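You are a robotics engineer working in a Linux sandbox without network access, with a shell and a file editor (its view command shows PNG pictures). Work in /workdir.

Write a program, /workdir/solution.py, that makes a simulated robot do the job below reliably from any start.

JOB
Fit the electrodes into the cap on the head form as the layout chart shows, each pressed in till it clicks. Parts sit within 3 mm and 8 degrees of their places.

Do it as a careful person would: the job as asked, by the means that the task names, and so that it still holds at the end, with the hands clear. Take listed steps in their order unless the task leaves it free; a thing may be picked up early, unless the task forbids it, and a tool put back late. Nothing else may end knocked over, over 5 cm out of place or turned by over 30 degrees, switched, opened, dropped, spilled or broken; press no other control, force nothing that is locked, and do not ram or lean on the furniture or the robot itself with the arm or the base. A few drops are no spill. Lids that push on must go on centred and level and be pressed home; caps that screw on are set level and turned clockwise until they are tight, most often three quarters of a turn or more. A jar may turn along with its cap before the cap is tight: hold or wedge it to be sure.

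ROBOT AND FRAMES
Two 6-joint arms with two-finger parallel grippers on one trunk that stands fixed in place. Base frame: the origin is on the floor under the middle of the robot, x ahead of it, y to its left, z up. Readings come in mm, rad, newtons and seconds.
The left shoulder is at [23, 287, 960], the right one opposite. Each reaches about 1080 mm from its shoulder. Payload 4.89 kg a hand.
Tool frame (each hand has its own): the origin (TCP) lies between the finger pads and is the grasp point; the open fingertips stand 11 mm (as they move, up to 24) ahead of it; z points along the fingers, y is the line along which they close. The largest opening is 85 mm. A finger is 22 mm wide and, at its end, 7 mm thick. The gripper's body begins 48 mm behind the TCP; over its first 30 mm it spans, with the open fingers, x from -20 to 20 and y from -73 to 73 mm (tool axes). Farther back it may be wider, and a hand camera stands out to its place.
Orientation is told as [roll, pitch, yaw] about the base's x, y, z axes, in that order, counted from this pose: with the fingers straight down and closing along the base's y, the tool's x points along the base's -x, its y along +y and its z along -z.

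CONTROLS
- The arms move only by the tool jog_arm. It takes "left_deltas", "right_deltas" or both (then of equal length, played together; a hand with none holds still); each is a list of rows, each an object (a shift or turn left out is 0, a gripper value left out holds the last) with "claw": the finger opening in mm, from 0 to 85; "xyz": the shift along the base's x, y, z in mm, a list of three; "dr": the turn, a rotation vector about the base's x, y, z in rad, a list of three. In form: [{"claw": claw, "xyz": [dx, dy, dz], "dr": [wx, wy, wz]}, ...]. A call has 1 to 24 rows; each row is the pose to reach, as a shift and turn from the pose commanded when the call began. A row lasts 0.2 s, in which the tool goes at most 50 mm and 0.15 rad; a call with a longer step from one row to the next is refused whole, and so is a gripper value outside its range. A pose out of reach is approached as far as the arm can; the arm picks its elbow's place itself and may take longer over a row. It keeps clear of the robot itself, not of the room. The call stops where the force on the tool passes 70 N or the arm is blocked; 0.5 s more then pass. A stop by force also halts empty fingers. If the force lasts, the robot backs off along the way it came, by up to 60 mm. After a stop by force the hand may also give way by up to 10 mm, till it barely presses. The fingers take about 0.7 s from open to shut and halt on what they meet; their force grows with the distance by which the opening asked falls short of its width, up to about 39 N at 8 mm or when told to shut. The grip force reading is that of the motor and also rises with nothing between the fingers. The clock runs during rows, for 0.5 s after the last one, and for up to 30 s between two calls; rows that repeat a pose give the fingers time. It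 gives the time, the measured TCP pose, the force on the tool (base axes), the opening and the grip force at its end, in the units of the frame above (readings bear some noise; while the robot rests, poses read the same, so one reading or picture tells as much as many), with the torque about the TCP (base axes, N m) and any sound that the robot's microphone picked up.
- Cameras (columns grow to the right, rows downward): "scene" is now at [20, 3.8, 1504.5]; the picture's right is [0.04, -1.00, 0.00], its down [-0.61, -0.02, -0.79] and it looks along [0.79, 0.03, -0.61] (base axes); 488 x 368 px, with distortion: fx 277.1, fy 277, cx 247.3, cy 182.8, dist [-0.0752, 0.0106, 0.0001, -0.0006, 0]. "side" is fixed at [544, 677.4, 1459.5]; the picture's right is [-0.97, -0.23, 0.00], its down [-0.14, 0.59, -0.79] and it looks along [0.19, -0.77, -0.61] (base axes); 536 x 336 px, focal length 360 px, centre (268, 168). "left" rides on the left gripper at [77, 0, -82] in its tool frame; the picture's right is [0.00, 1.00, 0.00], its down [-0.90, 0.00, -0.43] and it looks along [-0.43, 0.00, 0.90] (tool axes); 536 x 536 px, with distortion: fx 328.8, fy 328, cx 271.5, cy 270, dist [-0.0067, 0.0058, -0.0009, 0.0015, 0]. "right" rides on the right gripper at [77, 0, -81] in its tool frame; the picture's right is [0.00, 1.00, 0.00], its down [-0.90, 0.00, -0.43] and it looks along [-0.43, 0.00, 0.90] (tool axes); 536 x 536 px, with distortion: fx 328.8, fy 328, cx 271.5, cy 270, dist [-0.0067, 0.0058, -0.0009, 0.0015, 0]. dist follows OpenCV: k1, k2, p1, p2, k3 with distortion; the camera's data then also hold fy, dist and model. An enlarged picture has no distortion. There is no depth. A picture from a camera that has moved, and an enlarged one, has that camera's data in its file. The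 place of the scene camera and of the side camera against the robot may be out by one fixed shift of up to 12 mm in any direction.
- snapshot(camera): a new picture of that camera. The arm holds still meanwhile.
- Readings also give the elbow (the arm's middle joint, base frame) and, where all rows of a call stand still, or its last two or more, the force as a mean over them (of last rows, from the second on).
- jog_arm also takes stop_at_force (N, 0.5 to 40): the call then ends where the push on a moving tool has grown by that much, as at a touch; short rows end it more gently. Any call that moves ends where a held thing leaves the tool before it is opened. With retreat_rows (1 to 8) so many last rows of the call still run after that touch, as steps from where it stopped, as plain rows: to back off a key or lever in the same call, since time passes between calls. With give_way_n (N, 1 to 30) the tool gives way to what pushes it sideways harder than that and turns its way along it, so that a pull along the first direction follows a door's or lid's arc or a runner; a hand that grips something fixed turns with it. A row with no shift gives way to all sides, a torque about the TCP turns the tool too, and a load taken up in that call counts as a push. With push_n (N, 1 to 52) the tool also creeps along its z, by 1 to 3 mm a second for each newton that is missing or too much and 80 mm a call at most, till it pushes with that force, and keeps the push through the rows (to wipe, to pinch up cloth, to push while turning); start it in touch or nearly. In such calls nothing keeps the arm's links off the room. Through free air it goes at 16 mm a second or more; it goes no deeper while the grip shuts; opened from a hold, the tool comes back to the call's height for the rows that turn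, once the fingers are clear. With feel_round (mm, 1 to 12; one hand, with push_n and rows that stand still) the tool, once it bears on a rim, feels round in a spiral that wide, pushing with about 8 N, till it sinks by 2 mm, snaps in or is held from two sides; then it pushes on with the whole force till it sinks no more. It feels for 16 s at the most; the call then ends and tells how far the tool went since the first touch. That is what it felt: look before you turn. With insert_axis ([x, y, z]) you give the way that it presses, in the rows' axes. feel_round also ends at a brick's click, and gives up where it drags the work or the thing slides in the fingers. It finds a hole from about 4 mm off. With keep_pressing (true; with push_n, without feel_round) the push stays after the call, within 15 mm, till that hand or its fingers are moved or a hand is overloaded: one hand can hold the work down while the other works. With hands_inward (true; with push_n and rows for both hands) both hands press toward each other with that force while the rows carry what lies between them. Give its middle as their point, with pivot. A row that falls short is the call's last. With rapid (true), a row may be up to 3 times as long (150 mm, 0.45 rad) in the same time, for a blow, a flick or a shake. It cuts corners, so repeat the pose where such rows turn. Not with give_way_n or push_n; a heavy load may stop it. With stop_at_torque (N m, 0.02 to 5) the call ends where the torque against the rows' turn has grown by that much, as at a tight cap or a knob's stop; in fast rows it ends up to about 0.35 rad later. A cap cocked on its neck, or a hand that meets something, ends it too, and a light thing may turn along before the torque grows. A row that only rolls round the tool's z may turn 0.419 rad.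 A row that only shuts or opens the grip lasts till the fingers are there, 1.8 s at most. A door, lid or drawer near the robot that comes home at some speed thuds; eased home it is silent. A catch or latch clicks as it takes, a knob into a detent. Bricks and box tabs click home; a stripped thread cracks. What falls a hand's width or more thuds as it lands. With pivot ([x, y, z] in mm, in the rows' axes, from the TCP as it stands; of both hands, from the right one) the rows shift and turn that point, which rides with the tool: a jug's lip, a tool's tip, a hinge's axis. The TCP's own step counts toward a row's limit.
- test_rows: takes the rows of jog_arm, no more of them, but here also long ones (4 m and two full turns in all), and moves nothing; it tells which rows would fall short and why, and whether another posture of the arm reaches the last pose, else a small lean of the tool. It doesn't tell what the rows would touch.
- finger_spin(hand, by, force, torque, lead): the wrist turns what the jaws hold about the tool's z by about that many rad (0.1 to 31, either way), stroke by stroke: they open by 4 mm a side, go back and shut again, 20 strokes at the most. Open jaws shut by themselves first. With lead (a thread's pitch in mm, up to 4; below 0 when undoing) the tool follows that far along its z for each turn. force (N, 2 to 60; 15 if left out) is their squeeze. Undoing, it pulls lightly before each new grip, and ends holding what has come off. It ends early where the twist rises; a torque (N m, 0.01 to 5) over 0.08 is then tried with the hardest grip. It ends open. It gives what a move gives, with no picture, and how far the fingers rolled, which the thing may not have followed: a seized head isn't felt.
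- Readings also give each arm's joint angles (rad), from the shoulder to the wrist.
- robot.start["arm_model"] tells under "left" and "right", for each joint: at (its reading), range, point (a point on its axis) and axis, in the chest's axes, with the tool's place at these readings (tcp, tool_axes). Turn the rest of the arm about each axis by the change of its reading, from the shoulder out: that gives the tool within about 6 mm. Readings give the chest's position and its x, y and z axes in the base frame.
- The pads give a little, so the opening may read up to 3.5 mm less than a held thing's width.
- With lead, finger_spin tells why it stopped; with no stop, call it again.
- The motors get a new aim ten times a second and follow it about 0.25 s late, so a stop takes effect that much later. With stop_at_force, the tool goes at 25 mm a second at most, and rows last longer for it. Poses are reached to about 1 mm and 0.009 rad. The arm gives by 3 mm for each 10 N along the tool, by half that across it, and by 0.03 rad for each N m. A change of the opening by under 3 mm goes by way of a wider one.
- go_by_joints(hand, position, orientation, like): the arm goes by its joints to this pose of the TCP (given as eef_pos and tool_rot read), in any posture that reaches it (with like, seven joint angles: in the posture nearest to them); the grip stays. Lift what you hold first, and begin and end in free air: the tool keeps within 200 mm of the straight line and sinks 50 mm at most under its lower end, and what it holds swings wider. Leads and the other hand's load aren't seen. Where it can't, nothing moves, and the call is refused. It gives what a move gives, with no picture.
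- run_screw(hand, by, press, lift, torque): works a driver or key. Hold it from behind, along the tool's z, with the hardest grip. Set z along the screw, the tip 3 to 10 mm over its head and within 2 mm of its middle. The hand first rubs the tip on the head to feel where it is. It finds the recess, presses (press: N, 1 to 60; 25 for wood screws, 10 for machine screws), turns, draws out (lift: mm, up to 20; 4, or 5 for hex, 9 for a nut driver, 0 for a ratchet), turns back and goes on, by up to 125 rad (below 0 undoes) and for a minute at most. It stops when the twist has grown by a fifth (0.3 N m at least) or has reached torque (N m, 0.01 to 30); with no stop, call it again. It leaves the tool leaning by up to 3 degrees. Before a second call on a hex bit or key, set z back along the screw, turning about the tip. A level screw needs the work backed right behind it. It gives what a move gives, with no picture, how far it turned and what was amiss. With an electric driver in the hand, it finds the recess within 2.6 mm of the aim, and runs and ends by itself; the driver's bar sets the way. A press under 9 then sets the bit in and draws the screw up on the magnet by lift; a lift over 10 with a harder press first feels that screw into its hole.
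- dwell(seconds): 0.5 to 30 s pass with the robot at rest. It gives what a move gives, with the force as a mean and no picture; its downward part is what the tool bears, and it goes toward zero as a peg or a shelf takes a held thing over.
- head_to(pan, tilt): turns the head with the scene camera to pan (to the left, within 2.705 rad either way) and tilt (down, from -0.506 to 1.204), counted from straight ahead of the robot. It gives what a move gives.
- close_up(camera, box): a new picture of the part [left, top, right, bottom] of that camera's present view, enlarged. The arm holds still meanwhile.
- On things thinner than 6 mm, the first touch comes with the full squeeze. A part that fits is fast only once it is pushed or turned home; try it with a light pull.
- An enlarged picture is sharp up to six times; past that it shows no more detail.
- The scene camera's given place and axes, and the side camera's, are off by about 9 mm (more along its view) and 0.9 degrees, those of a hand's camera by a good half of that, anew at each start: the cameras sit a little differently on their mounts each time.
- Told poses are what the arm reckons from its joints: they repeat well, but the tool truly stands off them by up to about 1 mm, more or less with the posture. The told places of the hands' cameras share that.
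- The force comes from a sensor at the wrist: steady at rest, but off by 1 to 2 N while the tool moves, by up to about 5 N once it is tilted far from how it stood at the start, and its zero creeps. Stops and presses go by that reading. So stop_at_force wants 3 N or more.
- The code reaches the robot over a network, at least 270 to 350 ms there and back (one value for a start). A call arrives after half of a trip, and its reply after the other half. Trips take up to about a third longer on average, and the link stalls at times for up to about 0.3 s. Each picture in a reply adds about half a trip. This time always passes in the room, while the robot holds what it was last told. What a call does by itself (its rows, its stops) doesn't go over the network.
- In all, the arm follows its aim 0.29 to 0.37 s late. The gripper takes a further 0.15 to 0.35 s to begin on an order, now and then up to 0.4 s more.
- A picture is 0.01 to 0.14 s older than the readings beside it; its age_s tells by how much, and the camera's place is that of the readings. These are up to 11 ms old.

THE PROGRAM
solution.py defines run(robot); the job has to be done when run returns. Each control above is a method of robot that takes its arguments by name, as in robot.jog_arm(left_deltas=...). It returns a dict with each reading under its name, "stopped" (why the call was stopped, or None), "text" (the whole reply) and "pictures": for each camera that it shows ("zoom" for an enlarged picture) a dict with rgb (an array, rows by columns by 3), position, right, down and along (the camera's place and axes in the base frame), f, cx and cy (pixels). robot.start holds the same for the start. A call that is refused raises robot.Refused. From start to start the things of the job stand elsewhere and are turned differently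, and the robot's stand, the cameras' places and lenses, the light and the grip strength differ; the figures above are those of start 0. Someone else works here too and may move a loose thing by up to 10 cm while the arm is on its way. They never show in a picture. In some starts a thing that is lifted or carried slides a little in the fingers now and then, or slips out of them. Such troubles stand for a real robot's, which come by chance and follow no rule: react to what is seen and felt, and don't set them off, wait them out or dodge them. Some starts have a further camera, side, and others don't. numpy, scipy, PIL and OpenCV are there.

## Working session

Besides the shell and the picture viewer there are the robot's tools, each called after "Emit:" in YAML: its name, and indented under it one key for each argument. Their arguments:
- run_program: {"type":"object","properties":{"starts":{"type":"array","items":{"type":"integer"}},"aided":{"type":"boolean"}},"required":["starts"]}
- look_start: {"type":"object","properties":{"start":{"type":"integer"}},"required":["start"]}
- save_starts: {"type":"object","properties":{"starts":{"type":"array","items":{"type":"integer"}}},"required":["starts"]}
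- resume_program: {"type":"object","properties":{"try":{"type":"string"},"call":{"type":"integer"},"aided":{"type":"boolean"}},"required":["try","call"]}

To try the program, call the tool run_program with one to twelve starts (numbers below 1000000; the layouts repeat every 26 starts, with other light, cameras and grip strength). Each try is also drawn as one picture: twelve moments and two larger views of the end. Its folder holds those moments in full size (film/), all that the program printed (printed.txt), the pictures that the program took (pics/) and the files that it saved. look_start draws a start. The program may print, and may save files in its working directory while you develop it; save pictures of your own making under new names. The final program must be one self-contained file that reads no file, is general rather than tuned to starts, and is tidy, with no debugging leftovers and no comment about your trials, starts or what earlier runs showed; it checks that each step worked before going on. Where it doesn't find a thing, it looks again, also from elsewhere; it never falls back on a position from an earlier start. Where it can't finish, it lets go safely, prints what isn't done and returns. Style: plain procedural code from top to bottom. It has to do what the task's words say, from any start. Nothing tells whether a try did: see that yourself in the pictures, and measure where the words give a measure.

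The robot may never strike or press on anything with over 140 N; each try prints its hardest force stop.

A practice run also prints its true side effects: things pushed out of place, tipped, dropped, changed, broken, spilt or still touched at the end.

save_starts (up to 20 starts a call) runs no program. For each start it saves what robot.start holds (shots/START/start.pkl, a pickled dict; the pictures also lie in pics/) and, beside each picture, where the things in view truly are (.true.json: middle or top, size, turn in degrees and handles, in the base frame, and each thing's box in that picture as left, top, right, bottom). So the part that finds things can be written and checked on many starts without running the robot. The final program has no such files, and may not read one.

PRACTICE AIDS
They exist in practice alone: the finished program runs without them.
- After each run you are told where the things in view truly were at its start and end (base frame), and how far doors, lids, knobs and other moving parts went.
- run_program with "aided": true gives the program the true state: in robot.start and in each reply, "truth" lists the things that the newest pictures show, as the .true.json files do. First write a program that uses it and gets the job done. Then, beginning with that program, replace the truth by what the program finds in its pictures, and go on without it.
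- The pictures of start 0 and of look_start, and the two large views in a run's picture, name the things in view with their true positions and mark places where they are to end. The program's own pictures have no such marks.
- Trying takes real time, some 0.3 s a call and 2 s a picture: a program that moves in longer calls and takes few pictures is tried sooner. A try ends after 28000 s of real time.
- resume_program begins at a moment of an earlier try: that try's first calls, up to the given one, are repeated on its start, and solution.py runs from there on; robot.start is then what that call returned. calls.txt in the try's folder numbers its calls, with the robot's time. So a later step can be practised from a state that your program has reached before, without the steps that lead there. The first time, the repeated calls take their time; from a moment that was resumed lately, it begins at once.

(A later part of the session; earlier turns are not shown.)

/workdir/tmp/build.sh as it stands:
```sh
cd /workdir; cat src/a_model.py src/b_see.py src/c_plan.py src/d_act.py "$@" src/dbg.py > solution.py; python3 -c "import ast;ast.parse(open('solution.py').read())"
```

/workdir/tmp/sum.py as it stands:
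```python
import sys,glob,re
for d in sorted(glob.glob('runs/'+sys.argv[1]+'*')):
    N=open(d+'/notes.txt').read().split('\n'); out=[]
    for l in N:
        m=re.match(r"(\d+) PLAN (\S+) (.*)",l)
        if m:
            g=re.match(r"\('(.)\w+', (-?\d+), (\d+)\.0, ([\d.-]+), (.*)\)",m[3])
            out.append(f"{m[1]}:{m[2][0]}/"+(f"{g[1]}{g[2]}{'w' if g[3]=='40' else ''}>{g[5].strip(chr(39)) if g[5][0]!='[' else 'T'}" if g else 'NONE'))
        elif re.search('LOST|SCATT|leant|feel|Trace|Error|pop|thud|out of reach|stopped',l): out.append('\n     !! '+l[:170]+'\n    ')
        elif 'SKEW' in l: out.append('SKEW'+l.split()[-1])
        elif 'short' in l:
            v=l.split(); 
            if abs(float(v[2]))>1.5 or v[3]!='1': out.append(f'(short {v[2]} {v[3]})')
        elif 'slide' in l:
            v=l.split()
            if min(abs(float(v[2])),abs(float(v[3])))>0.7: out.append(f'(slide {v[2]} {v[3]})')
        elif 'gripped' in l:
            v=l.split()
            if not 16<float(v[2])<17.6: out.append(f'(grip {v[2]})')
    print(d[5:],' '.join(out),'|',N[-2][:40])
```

Emit:
run_program:
  starts: [6,0,12,24]
  aided: true

```text
start 6: the program ran to its end; ended at 1728 s after 755 calls; force stops 0; side effects: none; picture: runs/016_start6/film.png
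truly, at the start (base frame, mm): cap electrode middle [846.0, -24.0, 734.0], turned -161.0 degrees; cap electrode middle [906.0, -344.0, 734.0], turned -40.0 degrees; cap electrode middle [595.0, -99.0, 734.0], turned -60.0 degrees; cap electrode middle [610.0, -314.0, 734.0], turned -117.0 degrees; cap electrode middle [828.0, -419.0, 734.0], turned 33.0 degrees; cap electrode middle [679.0, -365.0, 734.0], turned -20.0 degrees; cap electrode middle [704.0, 52.0, 734.0], turned -73.0 degrees; cap electrode middle [858.0, -89.0, 734.0], turned -79.0 degrees; cap electrode middle [617.0, -209.0, 734.0], turned -122.0 degrees
truly, at the end (base frame, mm): cap electrode middle [700.0, -280.0, 935.0], turned 16.0 degrees; cap electrode middle [910.0, -250.0, 734.0], turned -12.0 degrees; cap electrode middle [775.0, -280.0, 957.0], turned -35.0 degrees; cap electrode middle [775.0, -349.0, 928.0], turned -149.0 degrees; cap electrode middle [775.0, -317.0, 949.0], turned 63.0 degrees; cap electrode middle [810.0, -347.0, 923.0], turned -159.0 degrees; cap electrode middle [740.0, -347.0, 923.0], turned -11.0 degrees; cap electrode middle [740.0, -213.0, 923.0], turned 95.0 degrees; cap electrode middle [775.0, -243.0, 949.0], turned -67.0 degrees; cap electrode middle [775.0, -211.0, 928.0], turned -150.0 degrees; cap electrode middle [810.0, -213.0, 923.0], turned -84.0 degrees
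truly, parts that move: white mailer front wall turns from 90 (shut) to 0 (open) degrees: 0 at the start, 0 to 0 on the way, 0 at the end; white mailer left front ear turns from 90 (shut) to 0 (open) degrees: -0 at the start, -0 to -0 on the way, -0 at the end; white mailer right front ear turns from 90 (shut) to 0 (open) degrees: -0 at the start, -0 to -0 on the way, -0 at the end; white mailer right inner wall turns from 90 (shut) to 0 (open) degrees: 0 at the start, 0 to 0 on the way, 0 at the end; electrode box catch turns from 0 (shut) to 90 (open) degrees: 0 at the start, 0 to 0 on the way, 0 at the end; white mailer right wall top turns from 90 (shut) to 0 (open) degrees: 0 at the start, 0 to 0 on the way, 0 at the end; white mailer right back ear turns from 90 (shut) to 0 (open) degrees: 0 at the start, 0 to 0 on the way, 0 at the end; white mailer right outer wall turns from 90 (shut) to 0 (open) degrees: -0 at the start, -0 to -0 on the way, -0 at the end
open ['FCz'] clicks 10

start 0: the program ran to its end; ended at 2311 s after 970 calls; force stops 0; side effects: none; picture: runs/016_start0/film.png
truly, at the start (base frame, mm): cap electrode middle [695.0, -34.0, 734.0], turned -45.0 degrees; cap electrode middle [900.0, -172.0, 734.0], turned 95.0 degrees; cap electrode middle [651.0, -29.0, 734.0], turned -134.0 degrees; cap electrode middle [745.0, -164.0, 734.0], turned 142.0 degrees; cap electrode middle [626.0, -155.0, 734.0], turned -22.0 degrees; cap electrode middle [727.0, 108.0, 734.0], turned -174.0 degrees; cap electrode middle [624.0, -233.0, 734.0], turned -8.0 degrees; cap electrode middle [911.0, 122.0, 734.0], turned 47.0 degrees; cap electrode middle [682.0, 238.0, 728.0], turned 36.0 degrees; cap electrode middle [888.0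, 229.0, 734.0], turned -70.0 degrees; cap electrode middle [721.0, 57.0, 734.0], turned 142.0 degrees
truly, at the end (base frame, mm): cap electrode middle [750.0, -30.0, 935.0], turned -99.0 degrees; cap electrode middle [785.0, -30.0, 951.0], turned -22.0 degrees; cap electrode middle [825.0, -30.0, 957.0], turned -155.0 degrees; cap electrode middle [744.0, -165.0, 734.0], turned 142.0 degrees; cap electrode middle [825.0, -98.0, 928.0], turned -19.0 degrees; cap electrode middle [745.0, -146.0, 728.0], turned 55.0 degrees; cap electrode middle [860.0, -97.0, 923.0], turned -38.0 degrees; cap electrode middle [825.0, 8.0, 949.0], turned -175.0 degrees; cap electrode middle [860.0, 37.0, 923.0], turned -138.0 degrees; cap electrode middle [825.0, 39.0, 928.0], turned 11.0 degrees; cap electrode middle [790.0, 37.0, 923.0], turned 177.0 degrees
truly, parts that move: white mailer right inner wall turns from 90 (shut) to 0 (open) degrees: 0 at the start, 0 to 0 on the way, 0 at the end; white mailer right wall top turns from 90 (shut) to 0 (open) degrees: 0 at the start, 0 to 0 on the way, 0 at the end; white mailer right back ear turns from 90 (shut) to 0 (open) degrees: 0 at the start, 0 to 0 on the way, 0 at the end; white mailer right outer wall turns from 90 (shut) to 0 (open) degrees: -0 at the start, -0 to -0 on the way, -0 at the end; electrode box catch turns from 0 (shut) to 90 (open) degrees: 0 at the start, 0 to 0 on the way, 0 at the end; electrode box lid turns from 0 (shut) to 105 (open) degrees: -0 at the start, -0 to -0 on the way, -0 at the end; white mailer right lid wing turns from 90 (shut) to 0 (open) degrees: 0 at the start, 0 to 0 on the way, 0 at the end; white mailer right front ear turns from 90 (shut) to 0 (open) degrees: -0 at the start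, -0 to -0 on the way, -0 at the end
open ['C1', 'FC3'] clicks 9

start 12: the program ran to its end; ended at 1725 s after 773 calls; force stops 0; side effects: none; picture: runs/016_start12/film.png
truly, at the start (base frame, mm): cap electrode middle [843.0, 120.0, 734.0], turned -49.0 degrees; cap electrode middle [628.0, -276.0, 734.0], turned 41.0 degrees; cap electrode middle [678.0, 113.0, 734.0], turned -83.0 degrees; cap electrode middle [507.0, -33.0, 734.0], turned -11.0 degrees; cap electrode middle [598.0, 30.0, 734.0], turned -91.0 degrees; cap electrode middle [582.0, -312.0, 734.0], turned 162.0 degrees; cap electrode middle [665.0, -258.0, 734.0], turned -42.0 degrees; cap electrode middle [880.0, -54.0, 734.0], turned 39.0 degrees; cap electrode middle [900.0, 130.0, 734.0], turned -24.0 degrees; cap electrode middle [727.0, 142.0, 728.0], turned 43.0 degrees; cap electrode middle [567.0, 2.0, 734.0], turned -59.0 degrees
truly, at the end (base frame, mm): cap electrode middle [651.0, -57.0, 935.0], turned -30.0 degrees; cap electrode middle [675.0, -82.0, 951.0], turned 37.0 degrees; cap electrode middle [704.0, -110.0, 957.0], turned -162.0 degrees; cap electrode middle [681.0, -182.0, 923.0], turned -1.0 degrees; cap electrode middle [655.0, -158.0, 928.0], turned 153.0 degrees; cap electrode middle [677.0, -136.0, 949.0], turned 62.0 degrees; cap electrode middle [631.0, -132.0, 923.0], turned -57.0 degrees; cap electrode middle [730.0, -83.0, 949.0], turned -119.0 degrees; cap electrode middle [726.0, -37.0, 923.0], turned -7.0 degrees; cap electrode middle [752.0, -61.0, 928.0], turned 126.0 degrees; cap electrode middle [776.0, -87.0, 923.0], turned -82.0 degrees
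truly, parts that move: white mailer right inner wall turns from 90 (shut) to 0 (open) degrees: 0 at the start, 0 to 0 on the way, 0 at the end; electrode box catch turns from 0 (shut) to 90 (open) degrees: 0 at the start, 0 to 0 on the way, 0 at the end; white mailer right outer wall turns from 90 (shut) to 0 (open) degrees: -0 at the start, -0 to -0 on the way, -0 at the end; white mailer right back ear turns from 90 (shut) to 0 (open) degrees: 0 at the start, 0 to 0 on the way, 0 at the end; white mailer right lid wing turns from 90 (shut) to 0 (open) degrees: 0 at the start, 0 to 0 on the way, 0 at the end; white mailer right front ear turns from 90 (shut) to 0 (open) degrees: -0 at the start, -0 to -0 on the way, -0 at the end; electrode box lid turns from 0 (shut) to 105 (open) degrees: -0 at the start, -0 to -0 on the way, -0 at the end; white mailer right wall top turns from 90 (shut) to 0 (open) degrees: 0 at the start, 0 to 0 on the way, 0 at the end
open [] clicks 11

start 24: the program ran to its end; ended at 1806 s after 821 calls; force stops 0; side effects: none; picture: runs/016_start24/film.png
truly, at the start (base frame, mm): cap electrode middle [876.0, 100.0, 734.0], turned -163.0 degrees; cap electrode middle [646.0, 117.0, 734.0], turned 72.0 degrees; cap electrode middle [737.0, 76.0, 734.0], turned -100.0 degrees; cap electrode middle [612.0, -116.0, 734.0], turned -174.0 degrees; cap electrode middle [671.0, 58.0, 734.0], turned -5.0 degrees; cap electrode middle [671.0, -42.0, 734.0], turned -121.0 degrees; cap electrode middle [928.0, -218.0, 734.0], turned 12.0 degrees; cap electrode middle [699.0, 10.0, 734.0], turned -134.0 degrees; cap electrode middle [895.0, 175.0, 734.0], turned 47.0 degrees; cap electrode middle [621.0, -11.0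, 734.0], turned 123.0 degrees; cap electrode middle [795.0, -142.0, 734.0], turned 16.0 degrees
truly, at the end (base frame, mm): cap electrode middle [750.0, -30.0, 935.0], turned -126.0 degrees; cap electrode middle [785.0, -30.0, 951.0], turned 148.0 degrees; cap electrode middle [825.0, -30.0, 957.0], turned -108.0 degrees; cap electrode middle [825.0, -67.0, 949.0], turned -79.0 degrees; cap electrode middle [790.0, -97.0, 923.0], turned 9.0 degrees; cap electrode middle [860.0, -97.0, 923.0], turned -11.0 degrees; cap electrode middle [825.0, -99.0, 928.0], turned -20.0 degrees; cap electrode middle [825.0, 7.0, 949.0], turned -133.0 degrees; cap electrode middle [860.0, 37.0, 923.0], turned -105.0 degrees; cap electrode middle [825.0, 39.0, 928.0], turned 133.0 degrees; cap electrode middle [790.0, 37.0, 923.0], turned 72.0 degrees
truly, parts that move: white mailer right inner wall turns from 90 (shut) to 0 (open) degrees: 0 at the start, 0 to 0 on the way, 0 at the end; white mailer right wall top turns from 90 (shut) to 0 (open) degrees: 0 at the start, 0 to 0 on the way, 0 at the end; white mailer right back ear turns from 90 (shut) to 0 (open) degrees: 0 at the start, 0 to 0 on the way, 0 at the end; white mailer right outer wall turns from 90 (shut) to 0 (open) degrees: -0 at the start, -0 to -0 on the way, -0 at the end; white mailer right lid wing turns from 90 (shut) to 0 (open) degrees: 0 at the start, 0 to 0 on the way, 0 at the end; electrode box catch turns from 0 (shut) to 90 (open) degrees: 0 at the start, 0 to 0 on the way, 0 at the end; electrode box lid turns from 0 (shut) to 105 (open) degrees: -0 at the start, -0 to -0 on the way, -0 at the end; white mailer right front ear turns from 90 (shut) to 0 (open) degrees: -0 at the start, -0 to -0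 on the way, -0 at the end
open [] clicks 11
```

```bash
cd /workdir; sh tmp/build.sh; python3 tmp/sum.py 016 | sed 's/(slide [^)]*)//g' | tr -d '\n' | sed 's/016_start/\n\n016_start/g; s/  */ /g' | cut -c1-2300
```

```text
016_start0 !! 174 SCATTERED 178:r/r-15>CP3 SKEW2.01 202:b/l60>T 224:b/l-15>CP4 305:r/l60>T 326:r/r0>C3 350:N/NONE 353:g/r-15>Cz 381:b/l60>T 392:b/l-120>T 415:b/l60>T 439:b/l0>C2 SKEW3.43 465:y/r-90>T 488:y/l60>T 514:y/l0>FCz 540:o/NONE 547:N/NONE 553:b/l60>T 562:o/NONE 569:N/NONE 574:b/l-15>C4 648:N/NONE 653:o/r-31w>T 677:o/r60>T 698:o/r0>Fz SKEW3.9 726:b/l-15>C4 800:N/NONE 806:b/l-28w>T (grip 27.7) 830:b/l60>T 851:b/l0>C4 SKEW2.8 877:b/l-15>FC4 | 970 real 2551.95 cpu 187.34

016_start12 !! 175 SCATTERED 178:b/r-45>CP4 SKEW2.84 205:b/l60>T 225:b/l-15>C4 252:b/r-90>T 276:b/r-90>T 298:b/l60>T 322:b/l-15>C2 SKEW2.18 346:b/r60>T !! 355 LOST 361:g/r15>Cz SKEW2.66 384:r/r60>T 404:r/r0>CP3 445:r/l60>T 465:r/l0>C1 SKEW2.55 !! 486 >> jog_arm stopped in row 3 (left hand): it sank and bears again, or is held from two sides; the commanded pose is now the measured one snap [] !! 486 feel , tilt: [-0.192, 0.826] !! stopped in row 3 (left hand): it sank and bears again, or is held from two sides; the commanded pose is now the measured one 497:b/l60>T 519:b/l0>FC4 542:y/r0>FCz SKEW3.01 567:r/l60>T 588:r/l0>C3 !! 595 LOST 607:r/r60>T 628:r/r0>C3 656:o/NONE 661:o/l-28w>T (grip 23.1) 685:o/l60>T 704:o/l0>Fz 731:r/l60>T 752:r/l0>FC3 | 773 real 1952.64 cpu 179.74

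016_start24 (grip 0.) !! 161 SCATTERED 170:b/l60>T 192:b/l-15>CP4 (short -2.05 1) 221:r/r-90>T 244:r/l60>T 266:r/r-15>CP3 290:b/l0>C4 314:b/NONE 319:b/NONE 324:g/r-120>T !! 332 >> jog_arm stopped in row 20 (right hand): the held thing left the tool; the commanded pose is now the measured one thud [] !! 332 LOST 343:g/l60>T 363:g/l-15>Cz SKEW2.32 387:r/r0>C1 409:r/r-15>C3 (short 1.56 1) 433:r/NONE 438:y/l60>T 458:y/l0>FCz SKEW2.48 481:o/l-15>Fz 508:b/r0w>T 533:b/r-120>T 561:b/l60>T 581:b/l0>C2 607:b/r65w>T (grip 23.5) !! 616 >> jog_arm stopped in row 1 (right hand): the held thing left the tool; the commanded pose is now the measured one None [] !! 616 LOST 626:b/r-90>T 652:b/l60>T !! 661 >> jog_arm stopped in row 2 (left hand): the held thing left the tool; the commanded pose is now the measured one None [] !! 661 LOST 671:b/r60>T 701:b/l0>FC4 727:r/l0w>T 752:r/r-90>T 777:r/l60>T 802:r/r0>FC3 SKEW3.31 !! 812 >> jog_arm stopped in row 10 (right hand): the force on the tool changed by as much as was asked; the commanded pose now lies on the row's line, as far along as th !! 813 >> jog_arm stopped in row 3 (right hand): it sank and bears again, or is held from two sides; the commanded pose is now the measured one snap [] !! 813 feel , tilt: [0.049, 0.784] !! stopped in row 3 (right hand): it sank and bears again, or is held from two sides; the commanded pose is now the measured one (short 2.91 1) | 821 real 1832.97 cpu 140.26

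016_start6 (grip 0.) !! 190 SCATTERED 193:r/r-15>CP3 215:b/r-30>CP4 240:r/r-15>C3 (short -1.9 1) 267:r/r60>T 286:r/r0>C1 307:g/l60>T 334:g/r0>Cz SKEW2.17 355:b/r0>C2 380:b/r-120>T 405:b/r60>T 427:b/r0>C4 SKEW2.19 454:r/NONE 457:b/r-30>FC4 481:y/r15>FCz !! 485 >> jog_arm stopped in row 9 (right hand): the force on the tool changed by as much as was asked; the commanded pose now lies on the row's line, as far along as the 493:o/l-30>Fz 522:r/l-28w>T (grip 24.1) 549:r/r60>T 566:r/r0>FC3 591:y/r15>FCz !! 596 >> jog_arm stopped in row 9 (right hand): the force on the tool changed by as much as was asked; the commanded pose now lies on the row's line, as far along as the 659:y/r15>FCz !! 663 >> jog_arm stopped in row 10 (right hand): the force on the tool changed by as much as was asked; the commanded pose now lies on the row's line, as far along as th 670:y/r15>FCz !! 674 >> jog_arm stopped in row 9 (right hand): the force on the tool changed by as much as was asked; the commanded pose now lies on the row's line, as far along as the 681:y/r15>FCz !! 685 >> jog_arm stopped in row 9 (right hand): the force on the tool changed by as much as was asked; the commanded pose now lies on the row's line, as far along as the | 755 real 1767.97 cpu 129.64
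```

```bash
cd /workdir && wc -l src/*.py && cat src/a_model.py
```

```text
  385 src/a_model.py
  620 src/b_see.py
  173 src/c_plan.py
  335 src/d_act.py
   32 src/dbg.py
 1545 total
"""Fit the coloured electrodes into the cap on the head form, as the layout chart shows.

The head form and the chart are found with the scene camera. Each hand's camera is then
calibrated on the cap's holders, the chart is read and the table is searched. One by one the
electrodes are inspected, gripped, measured in the fingers and pressed in till they click.
One that lies, or that no hand can take straight to its holder, is first stood on a free spot.

Lengths are in mm, angles in rad and forces in N. A pose is (position, rotation matrix) in the
base frame. All that is known about the room is kept in one dict, `world`.
"""
import cv2
import numpy as np
from scipy.ndimage import distance_transform_edt, map_coordinates
from scipy.optimize import least_squares, minimize
from scipy.sparse.csgraph import dijkstra
from scipy.spatial.transform import Rotation

# ---------------------------------------------------------------- dimensions

AHEAD, LEFT, UP = np.eye(3)
SIDE = {"left": 1, "right": -1}
FINGERS_DOWN = np.diag([-1.0, 1.0, -1.0])
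UPPER_ARM, FOREARM, WRIST_ASIDE, WRIST_LINK, TOOL_LENGTH = 425.0, 392.0, 134.0, 100.0, 242.0
MAX_STRETCH = 810.0
LINK_RADII = np.array([63, 63, 63, 57, 50, 50, 50, 50, 50, 46, 46, 49, 49, 46, 46, 46], float)
POSTURE_SCALE = np.array([800.0, 1.0, 1.0, 300.0, 300.0, 150.0])
PAD_HALF_WIDTH, PAD_TIP, OPEN, WIDE_OPEN = 11.0, 23.8, 29.0, 40.0
GIVE_ALONG, GIVE_ACROSS = 0.3, 0.15
CAMERA_PLACE = np.array([77.0, 0.0, -81.55])
CAMERA_AXES = Rotation.from_euler("YZ", [-0.4448, np.pi / 2]).as_matrix()

# An electrode is told by the middle of its coloured body and its axis, from the pin to the top.
BODY_RADIUS, BODY_HALF, PIN_RADIUS, PIN_LENGTH = 8.5, 9.0, 4.5, 9.0
BODY_PROFILE = ((9.0, 7.4), (7.8, 8.5), (-8.2, 8.5), (-9.0, 7.7))
DIRECTIONS = np.array([(np.cos(angle), np.sin(angle)) for angle in np.arange(32) * np.pi / 16])

# The head's frame: origin on the middle holder, x away from the face. Sites are (row, column).
NOMINAL_TABLE, HEAD_HEIGHT, RACK_HEIGHT = 720.0, 231.9, 15.0
CAP = (np.array([0.0, 0.0, -77.7]), np.array([93.5, 74.5, 66.0]))
FACE = (np.array([-6.0, 0.0, -120.0]), np.array([94.0, 76.0, 100.0]))
FOOT_PLATE = np.array([82.0, 77.0])
RIM_RADIUS, BORE_RADIUS, CHAMFER, HOLDER_LENGTH = 9.82, 5.15, 1.2, 12.0
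QUARTER = {(0, 0): (0.0, 0.0, 0.0, 0.0, 0.0, 1.0),
           (1, 0): (38.5, 0.0, -5.3, 0.274, 0.0, 0.962),
           (2, 0): (72.2, 0.0, -20.9, 0.566, 0.0, 0.824),
           (0, 1): (0.0, 35.6, -7.0, 0.0, 0.386, 0.922),
           (1, 1): (37.4, 34.9, -12.2, 0.273, 0.387, 0.881),
           (0, 2): (0.0, 65.3, -26.8, 0.0, 0.728, 0.686),
           (1, 2): (34.2, 63.9, -31.8, 0.259, 0.724, 0.640)}
SITES = [(-2, 0)] + [(row, col) for row in (-1, 0, 1) for col in (2, 1, 0, -1, -2)] + [(2, 0)]
NAMES = "Fz FC4 FC2 FCz FC1 FC3 C4 C2 Cz C1 C3 CP4 CP2 CPz CP1 CP3 Pz".split()
HOLDERS, NORMALS = np.hsplit(np.array(
    [np.multiply(QUARTER[abs(row), abs(col)], [np.sign(row), np.sign(col), 1] * 2)
     for row, col in SITES]), 2)

# The chart's frame: origin on its middle disc, x up the leaning board, z out of its face.
CHART_LEAN, CHART_HEIGHT = 0.51, 140.5
CHART_PITCH = np.array([49.8, 47.2])
CHART_LOW, CHART_HIGH = np.array([-159.0, -277.0]), np.array([141.0, 143.0])
DISCS = np.c_[SITES * CHART_PITCH, np.zeros(len(SITES))]

# Hue from, hue to, least and most saturation, in a picture balanced on the table's wood.
WOOD_TINT = np.array([1.26, 1.0, 0.70])
COLOURS = {"red": (-15, 11, 0.48, 1), "orange": (11, 26, 0.62, 1), "yellow": (33, 60, 0.59, 1),
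           "green": (70, 165, 0.28, 1), "blue": (200, 245, 0.40, 1)}
WOOD = (22, 38, 0.27, 0.59)

# The table is mapped in square cells, from a corner at the robot's right.
MAP_CORNER, MAP_CELL, MAP_SHAPE = np.array([200.0, -900.0]), 2.0, (500, 900)


# ---------------------------------------------------------------- geometry

def norm(vectors):
    return np.linalg.norm(vectors, axis=-1)


def unit(vectors):
    return vectors / np.maximum(norm(vectors), 1e-9)[..., None]


def turn(rotation_vectors):
    return Rotation.from_rotvec(rotation_vectors).as_matrix()


def turn_between(start, end):
    """The shortest turn that takes one direction to another."""
    normal = np.cross(start, end)
    return turn(unit(normal) * np.arctan2(norm(normal), (start * end).sum(-1))[..., None])


def to_base(pose, points):
    return pose[0] + points @ pose[1].T


def to_local(pose, points):
    return (points - pose[0]) @ pose[1]


def round_about(axis, count):
    """Evenly spread unit vectors at right angles to an axis."""
    first = unit(np.cross(axis, LEFT if abs(axis[1]) < 0.9 else AHEAD))
    angles = np.arange(count)[:, None] * 2 * np.pi / count
    return first * np.cos(angles) + np.cross(axis, first) * np.sin(angles)


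def rest_height(axis):
    """How high an electrode's centre is above its lowest point."""
    level = norm(axis[:2])
    return max(BODY_HALF * abs(axis[2]) + BODY_RADIUS * level, (BODY_HALF + PIN_LENGTH) * axis[2] + PIN_RADIUS * level)


def ellipsoid_distance(points, ellipsoid):
    scaled = (points - ellipsoid[0]) / ellipsoid[1]
    return norm(scaled) * (norm(scaled) - 1) / np.maximum(norm(scaled / ellipsoid[1]), 1e-9)


def box_distance(points, low, high):
    outside = np.maximum(np.subtract(low, points), np.subtract(points, high))
    return norm(np.maximum(outside, 0)) + np.minimum(outside.max(-1), 0)


# ---------------------------------------------------------------- the arm's reach and clearance
# A posture is the arm's heading, its wrist's place out and up from the shoulder, and the
# tool's pitch, lean and spin. Straight lines between postures stay within reach.

def other_hand(hand):
    return "left" if hand == "right" else "right"


def shoulder(hand):
    return np.array([60.0, 420.0 * SIDE[hand], 960.0])


def to_postures(hand, positions, rotations):
    rotations = np.reshape(rotations, (-1, 3, 3))
    wrist = positions - TOOL_LENGTH * rotations[:, :, 2] - shoulder(hand)
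    radius = np.maximum(norm(wrist[:, :2]), WRIST_ASIDE + 1)
    heading = np.arctan2(wrist[:, 1], wrist[:, 0]) + np.arcsin(SIDE[hand] * WRIST_ASIDE / radius)
    local = turn(-heading[:, None] * UP) @ rotations @ FINGERS_DOWN
    pitch = -np.arctan2(local[:, 0, 2], local[:, 2, 2])
    lean = -np.arcsin(np.clip(local[:, 1, 2], -1, 1))
    spin = np.arctan2(local[:, 1, 0], local[:, 1, 1])
    out = np.sqrt(radius ** 2 - WRIST_ASIDE ** 2) - WRIST_LINK * np.cos(pitch)
    return np.c_[heading, out, wrist[:, 2] - WRIST_LINK * np.sin(pitch), pitch, lean, spin]


def from_postures(hand, postures):
    """The tool's positions and rotations, and the centres of spheres round the forearm and wrist."""
    heading, out, up, pitch, lean, spin = postures.T[:, :, None]
    outward = np.cos(heading) * AHEAD + np.sin(heading) * LEFT
    inward = SIDE[hand] * np.cross(outward, UP)
    first = shoulder(hand) + out * outward + up * UP
    second = first + WRIST_ASIDE * inward
    third = second + WRIST_LINK * (np.cos(pitch) * outward + np.sin(pitch) * UP)
    stretch = np.hypot(out, up)
    cosine = (FOREARM ** 2 + stretch ** 2 - UPPER_ARM ** 2) / (2 * FOREARM * stretch)
    slope = np.arctan2(up, out) - np.arccos(np.clip(cosine, -1, 1))
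    to_elbow = -np.cos(slope) * outward - np.sin(slope) * UP
    rotations = (turn(heading * UP) @ turn(-pitch * LEFT) @ turn(lean * AHEAD)
                 @ turn(spin * UP) @ FINGERS_DOWN)
    links = [first + 7 * inward + length * to_elbow for length in (-10, 18, 45, 85, 125, 165, 210, 260, 310)]
    links += [first + inward * length for length in (70, 105)]
    links += [second + (third - second) * part for part in (-0.15, 0.2, 0.6)]
    links += [third + rotations[:, :, 2] * length for length in (-18, 15)]
    return third + TOOL_LENGTH * rotations[:, :, 2], rotations, np.stack(links, 1)


def strain(postures):
    """A cost for coming near the arm's limits; infinite beyond them."""
    heading, out, up, pitch, lean, spin = postures.T
    stretch = np.hypot(out, up)
    allowed = ((stretch < MAX_STRETCH) & (out > 200) & (abs(heading) < 1.5) & (pitch > -0.95)
               & (pitch < 1.25) & (abs(lean) < 1.2) & (abs(spin) < 2.85))
    cost = np.maximum(stretch - 770, 0) / 40 + 0.3 * (pitch ** 2 + lean ** 2) + 0.04 * spin ** 2
    return np.where(allowed, cost, np.inf)


def tool_spheres(opening):
    """Spheres (x, y, z, radius) in the tool's frame round the gripper and, last, its camera."""
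    tip = PAD_TIP - 13 * (opening / 85) ** 2.3
    finger = [(x, 3.5, z, 4.5) for x in (-7.5, 0, 7.5) for z in (-3.5, -10, -18)]
    finger += [(-3, 8, -14, 7), (3, 8, -14, 7), (0, 9, -25, 11), (0, 12, -36, 14),
               (-9, 8, -46, 13), (9, 8, -46, 13), (0, 22, -52, 16), (0, 34, -73, 15)]
    half = [(x, opening / 2 + y, tip + z, radius) for x, y, z, radius in finger]
    half += [(0, 49 + opening / 9, -65 - opening / 4, 18), (0, 26, -84, 26)]
    spheres = [(x, side * y, z, radius) for side in (-1, 1) for x, y, z, radius in half]
    spheres += [(0, 0, z, 45) for z in (-105, -135, -165, -195)]
    spheres += [(0, 0, -75, 34), (-34, 0, -99, 31), (52, 0, -115, 22), (82, 0, -95, 30)]
    return np.array(spheres, float)


def body_spheres(hand, postures, opening, held=None):
    """The centres and radii of the spheres round the forearm, the wrist, the tool and what it holds."""
    positions, rotations, links = from_postures(hand, postures)
    spheres = tool_spheres(opening)
    if held is not None:
        spheres = np.vstack([np.r_[held["centre"] - 5 * held["axis"], 15], spheres])
    centres = positions[:, None] + spheres[:, :3] @ rotations.transpose(0, 2, 1)
    return np.concatenate([links, centres], 1), np.r_[LINK_RADII, spheres[:, 3]]


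def map_cells(points):
    cells = np.rint((points[..., :2] - MAP_CORNER) / MAP_CELL).astype(int)
    return tuple(np.clip(cells[..., i], 0, MAP_SHAPE[i] - 1) for i in (0, 1))


def head_distance(world, points):
    """The distance from the head form with its nose and foot plate, without the holders."""
    local = to_local(world["head"], points)
    return np.min([ellipsoid_distance(local, CAP), ellipsoid_distance(local, FACE),
                   norm(local - [-96, 0, -135]) - 22,
                   box_distance(local, [*-FOOT_PLATE, -240], [*FOOT_PLATE, -224])], 0)


def chart_distance(world, points):
    """The distance from the chart, the boards in line with it and the wall behind."""
    if world["chart"] is None:
        return np.full(points.shape[:-1], np.inf)
    local = to_local(world["chart"], points)
    board = box_distance(local, [-400, CHART_LOW[1], -400], [CHART_HIGH[0], CHART_HIGH[1] + 500, 0])
    return np.minimum(board, 170 - (points - world["chart"][0]) @ world["head"][1][:, 0])


def holder_balls(world, ignore_site=None):
    """Spheres (centre, radius) round the holders and the electrodes fitted in them."""
    return [(to_base(world["head"], HOLDERS[site] + lift * NORMALS[site]), 11.5)
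            for site in range(len(SITES)) if site != ignore_site
            for lift in ([-7, 9] if site in world["fitted"] else [-7])]


def parked(world, hand):
    """The posture in which an arm waits: up and to its own side, clear of the head form."""
    bearing = 0 if world["head"] is None else np.arctan2(world["head"][0][1], world["head"][0][0])
    heading = SIDE[hand] * np.clip(0.45 + 1.6 * SIDE[hand] * bearing, 0.45, 1.0)
    return np.array([heading, 250, 480, 0, 0, -heading])


def clearance(world, hand, postures, opening, held=None, ignore_site=None, ignore_place=None):
    """For each posture: the arm's least distance from any thing, and from the table top or itself."""
    centres, radii = body_spheres(hand, postures, opening, held)
    height = centres[..., 2] - world["table"]
    distance = np.hypot(world["room"][map_cells(centres)], np.maximum(height - RACK_HEIGHT, 0))
    idle = body_spheres(other_hand(hand), parked(world, other_hand(hand))[None], OPEN)
    balls = [(centre, radius + 70) for centre, radius in zip(idle[0][0], idle[1]) if radius > 30]
    balls += [(one["centre"], 13) for one in world["loose"]
              if ignore_place is None or norm(one["centre"] - ignore_place) > 15]
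    if world["head"] is not None:
        distance = np.min([distance, head_distance(world, centres), chart_distance(world, centres) - 6], 0)
        balls += holder_balls(world, ignore_site)
    for centre, radius in balls:
        distance = np.minimum(distance, norm(centres - centre) - radius)
    camera = norm(centres[:, :len(LINK_RADII)] - centres[:, -1:]) - LINK_RADII - 20
    return (distance - radii).min(1), np.minimum((height - radii).min(1), camera.min(1))


def sample_line(start, end):
    """Postures along a straight line, no part of the arm moving much over 12 mm a step."""
    return np.linspace(start, end, int(norm((end - start) * POSTURE_SCALE) / 12) + 2)


def strew_corners(hand, ends, count):
    """Postures that a path may pass through: behind, above and all round its ends and middle."""
    positions, rotations, _ = from_postures(hand, ends)
    corners = [to_postures(hand, positions - back * rotations[:, :, 2], rotations) for back in (30, 80)]
    anchors = np.vstack([ends, ends.mean(0)])
    corners += [anchors + [0, -draw, lift, 0, 0, 0] for lift in (50, 120, 220) for draw in (0, 70, 160)]
    random = np.random.default_rng(count)
    steps = random.normal(size=(count, 6)) + [0, -0.5, 1, 0, 0, 0]
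    corners.append(anchors[np.arange(count) % 3] + steps * random.uniform(10, 110, (count, 1)) / POSTURE_SCALE)
    corners = np.vstack(corners)
    return corners[np.isfinite(strain(corners))]


def plan_path(world, hand, goal):
    """A short, clear path to a posture, and the clearance along it; None if there is none."""
    ends = np.array([to_postures(hand, *world["pose"][hand])[0], goal])

    def gaps(postures):
        return np.minimum(*clearance(world, hand, postures, world["opening"][hand], world["held"][hand]))

    def clear(postures):
        needed = at_ends - 2 + norm((postures[:, None] - ends) * POSTURE_SCALE) / 16
        return gaps(postures) > np.minimum(needed.min(1), 20)

    at_ends = gaps(ends)
    for count in (0, 120, 400):
        corners = strew_corners(hand, ends, count)
        corners = np.vstack([ends, corners[clear(corners)]])
        lengths = norm((corners[:, None] - corners) * POSTURE_SCALE)
        lengths = 40 + lengths + count * (lengths / 100) ** 2
        for _ in range(200):
            toward_goal = dijkstra(lengths, indices=1, return_predecessors=True)[1]
            if toward_goal[0] < 0:
                break
            path, here = [], 0
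            while here != 1:
                onward = toward_goal[here]
                path.append(sample_line(corners[here], corners[onward]))
                if not clear(path[-1]).all():
                    lengths[here, onward] = lengths[onward, here] = np.inf
                    break
                here = onward
            else:
                return np.vstack(path), gaps(np.vstack(path))
    return None


# ---------------------------------------------------------------- moving

def read_pose(reading, hand):
    turned = Rotation.from_euler("xyz", reading[f"{hand}_tool_rot"]).as_matrix()
    return np.array(reading[f"{hand}_eef_pos"], float), turned @ FINGERS_DOWN


def follow(world, hand, poses, opening=None, **options):
    """Take the tool through poses, a row each. False if it was stopped, fell short or leant on a thing."""
    for first in range(0, len(poses), 20):
        chunk = poses[first:first + 20]
        position, rotation = world["pose"][hand]
        rows = [{"xyz": (place - position).tolist(),
                 "dr": Rotation.from_matrix(turned @ rotation.T).as_rotvec().tolist()}
                for place, turned in chunk]
        if opening is not None:
            rows[0]["claw"] = world["opening"][hand] = float(opening)
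        reading = world["robot"].jog_arm(**{f"{hand}_deltas": rows}, **options)
        world["reading"] = reading
        heard = str(reading.get("heard"))
        world["clicks"] += heard.count("snap") - heard.count("pop")
        if reading["stopped"] or "out of reach" in reading["text"] or "leant on" in reading["text"]:
            world["pose"][hand] = read_pose(reading, hand)
            return False
        world["pose"][hand] = chunk[-1]
    return True


def move_straight(world, hand, position, rotation, step=25.0, rest=1, **options):
    start, turned = world["pose"][hand]
    swing = Rotation.from_matrix(rotation @ turned.T).as_rotvec()
    count = int(max(norm(position - start) / step, norm(swing) / 0.1)) + 1
    poses = [(start + (position - start) * part, turn(swing * part) @ turned)
             for part in np.arange(1, count + 1) / count]
    return follow(world, hand, poses + poses[-1:] * rest, **options)


def shift(world, hand, offset, **options):
    position, rotation = world["pose"][hand]
    return move_straight(world, hand, position + offset, rotation, **options)


def set_fingers(world, hand, opening):
    follow(world, hand, [world["pose"][hand]] * 3, opening)
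    world["opening"][hand] = max(opening, world["reading"][f"{hand}_grip_width"])


def travel(world, hand, goal):
    """Go to a posture, slowly where room is scant. False if there is no way or it was stopped."""
    planned = plan_path(world, hand, goal)
    if planned is None:
        return False
    path, gaps = planned
    positions, rotations, _ = from_postures(hand, path)
    swings = Rotation.from_matrix(rotations[1:] @ rotations[:-1].transpose(0, 2, 1)).magnitude()
    rows = np.maximum(norm(np.diff(positions, axis=0)) / 38, swings / 0.125) / np.clip(gaps[1:] / 30, 0.25, 1)
    rows = np.r_[0, np.cumsum(rows)]
    times = np.linspace(0, rows[-1], int(rows[-1]) + 2)[1:]
    postures = np.array([np.interp(times, rows, column) for column in path.T]).T
    poses = list(zip(*from_postures(hand, postures)[:2]))
    return follow(world, hand, poses + poses[-1:])


def park(world, hand):
    goal = parked(world, hand)
    if norm(world["pose"][hand][0] - from_postures(hand, goal[None])[0][0]) < 10:
        return True
    return travel(world, hand, goal)


def take_turn(world, hand):
    """Go by this hand's own measure of the room, and get the other hand out of its way."""
    world["active"] = hand
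    if hand in world["head_for"]:
        world["head"] = world["head_for"][hand]
        world["table"] = world["head"][0][2] - HEAD_HEIGHT
    return park(world, other_hand(hand))
```

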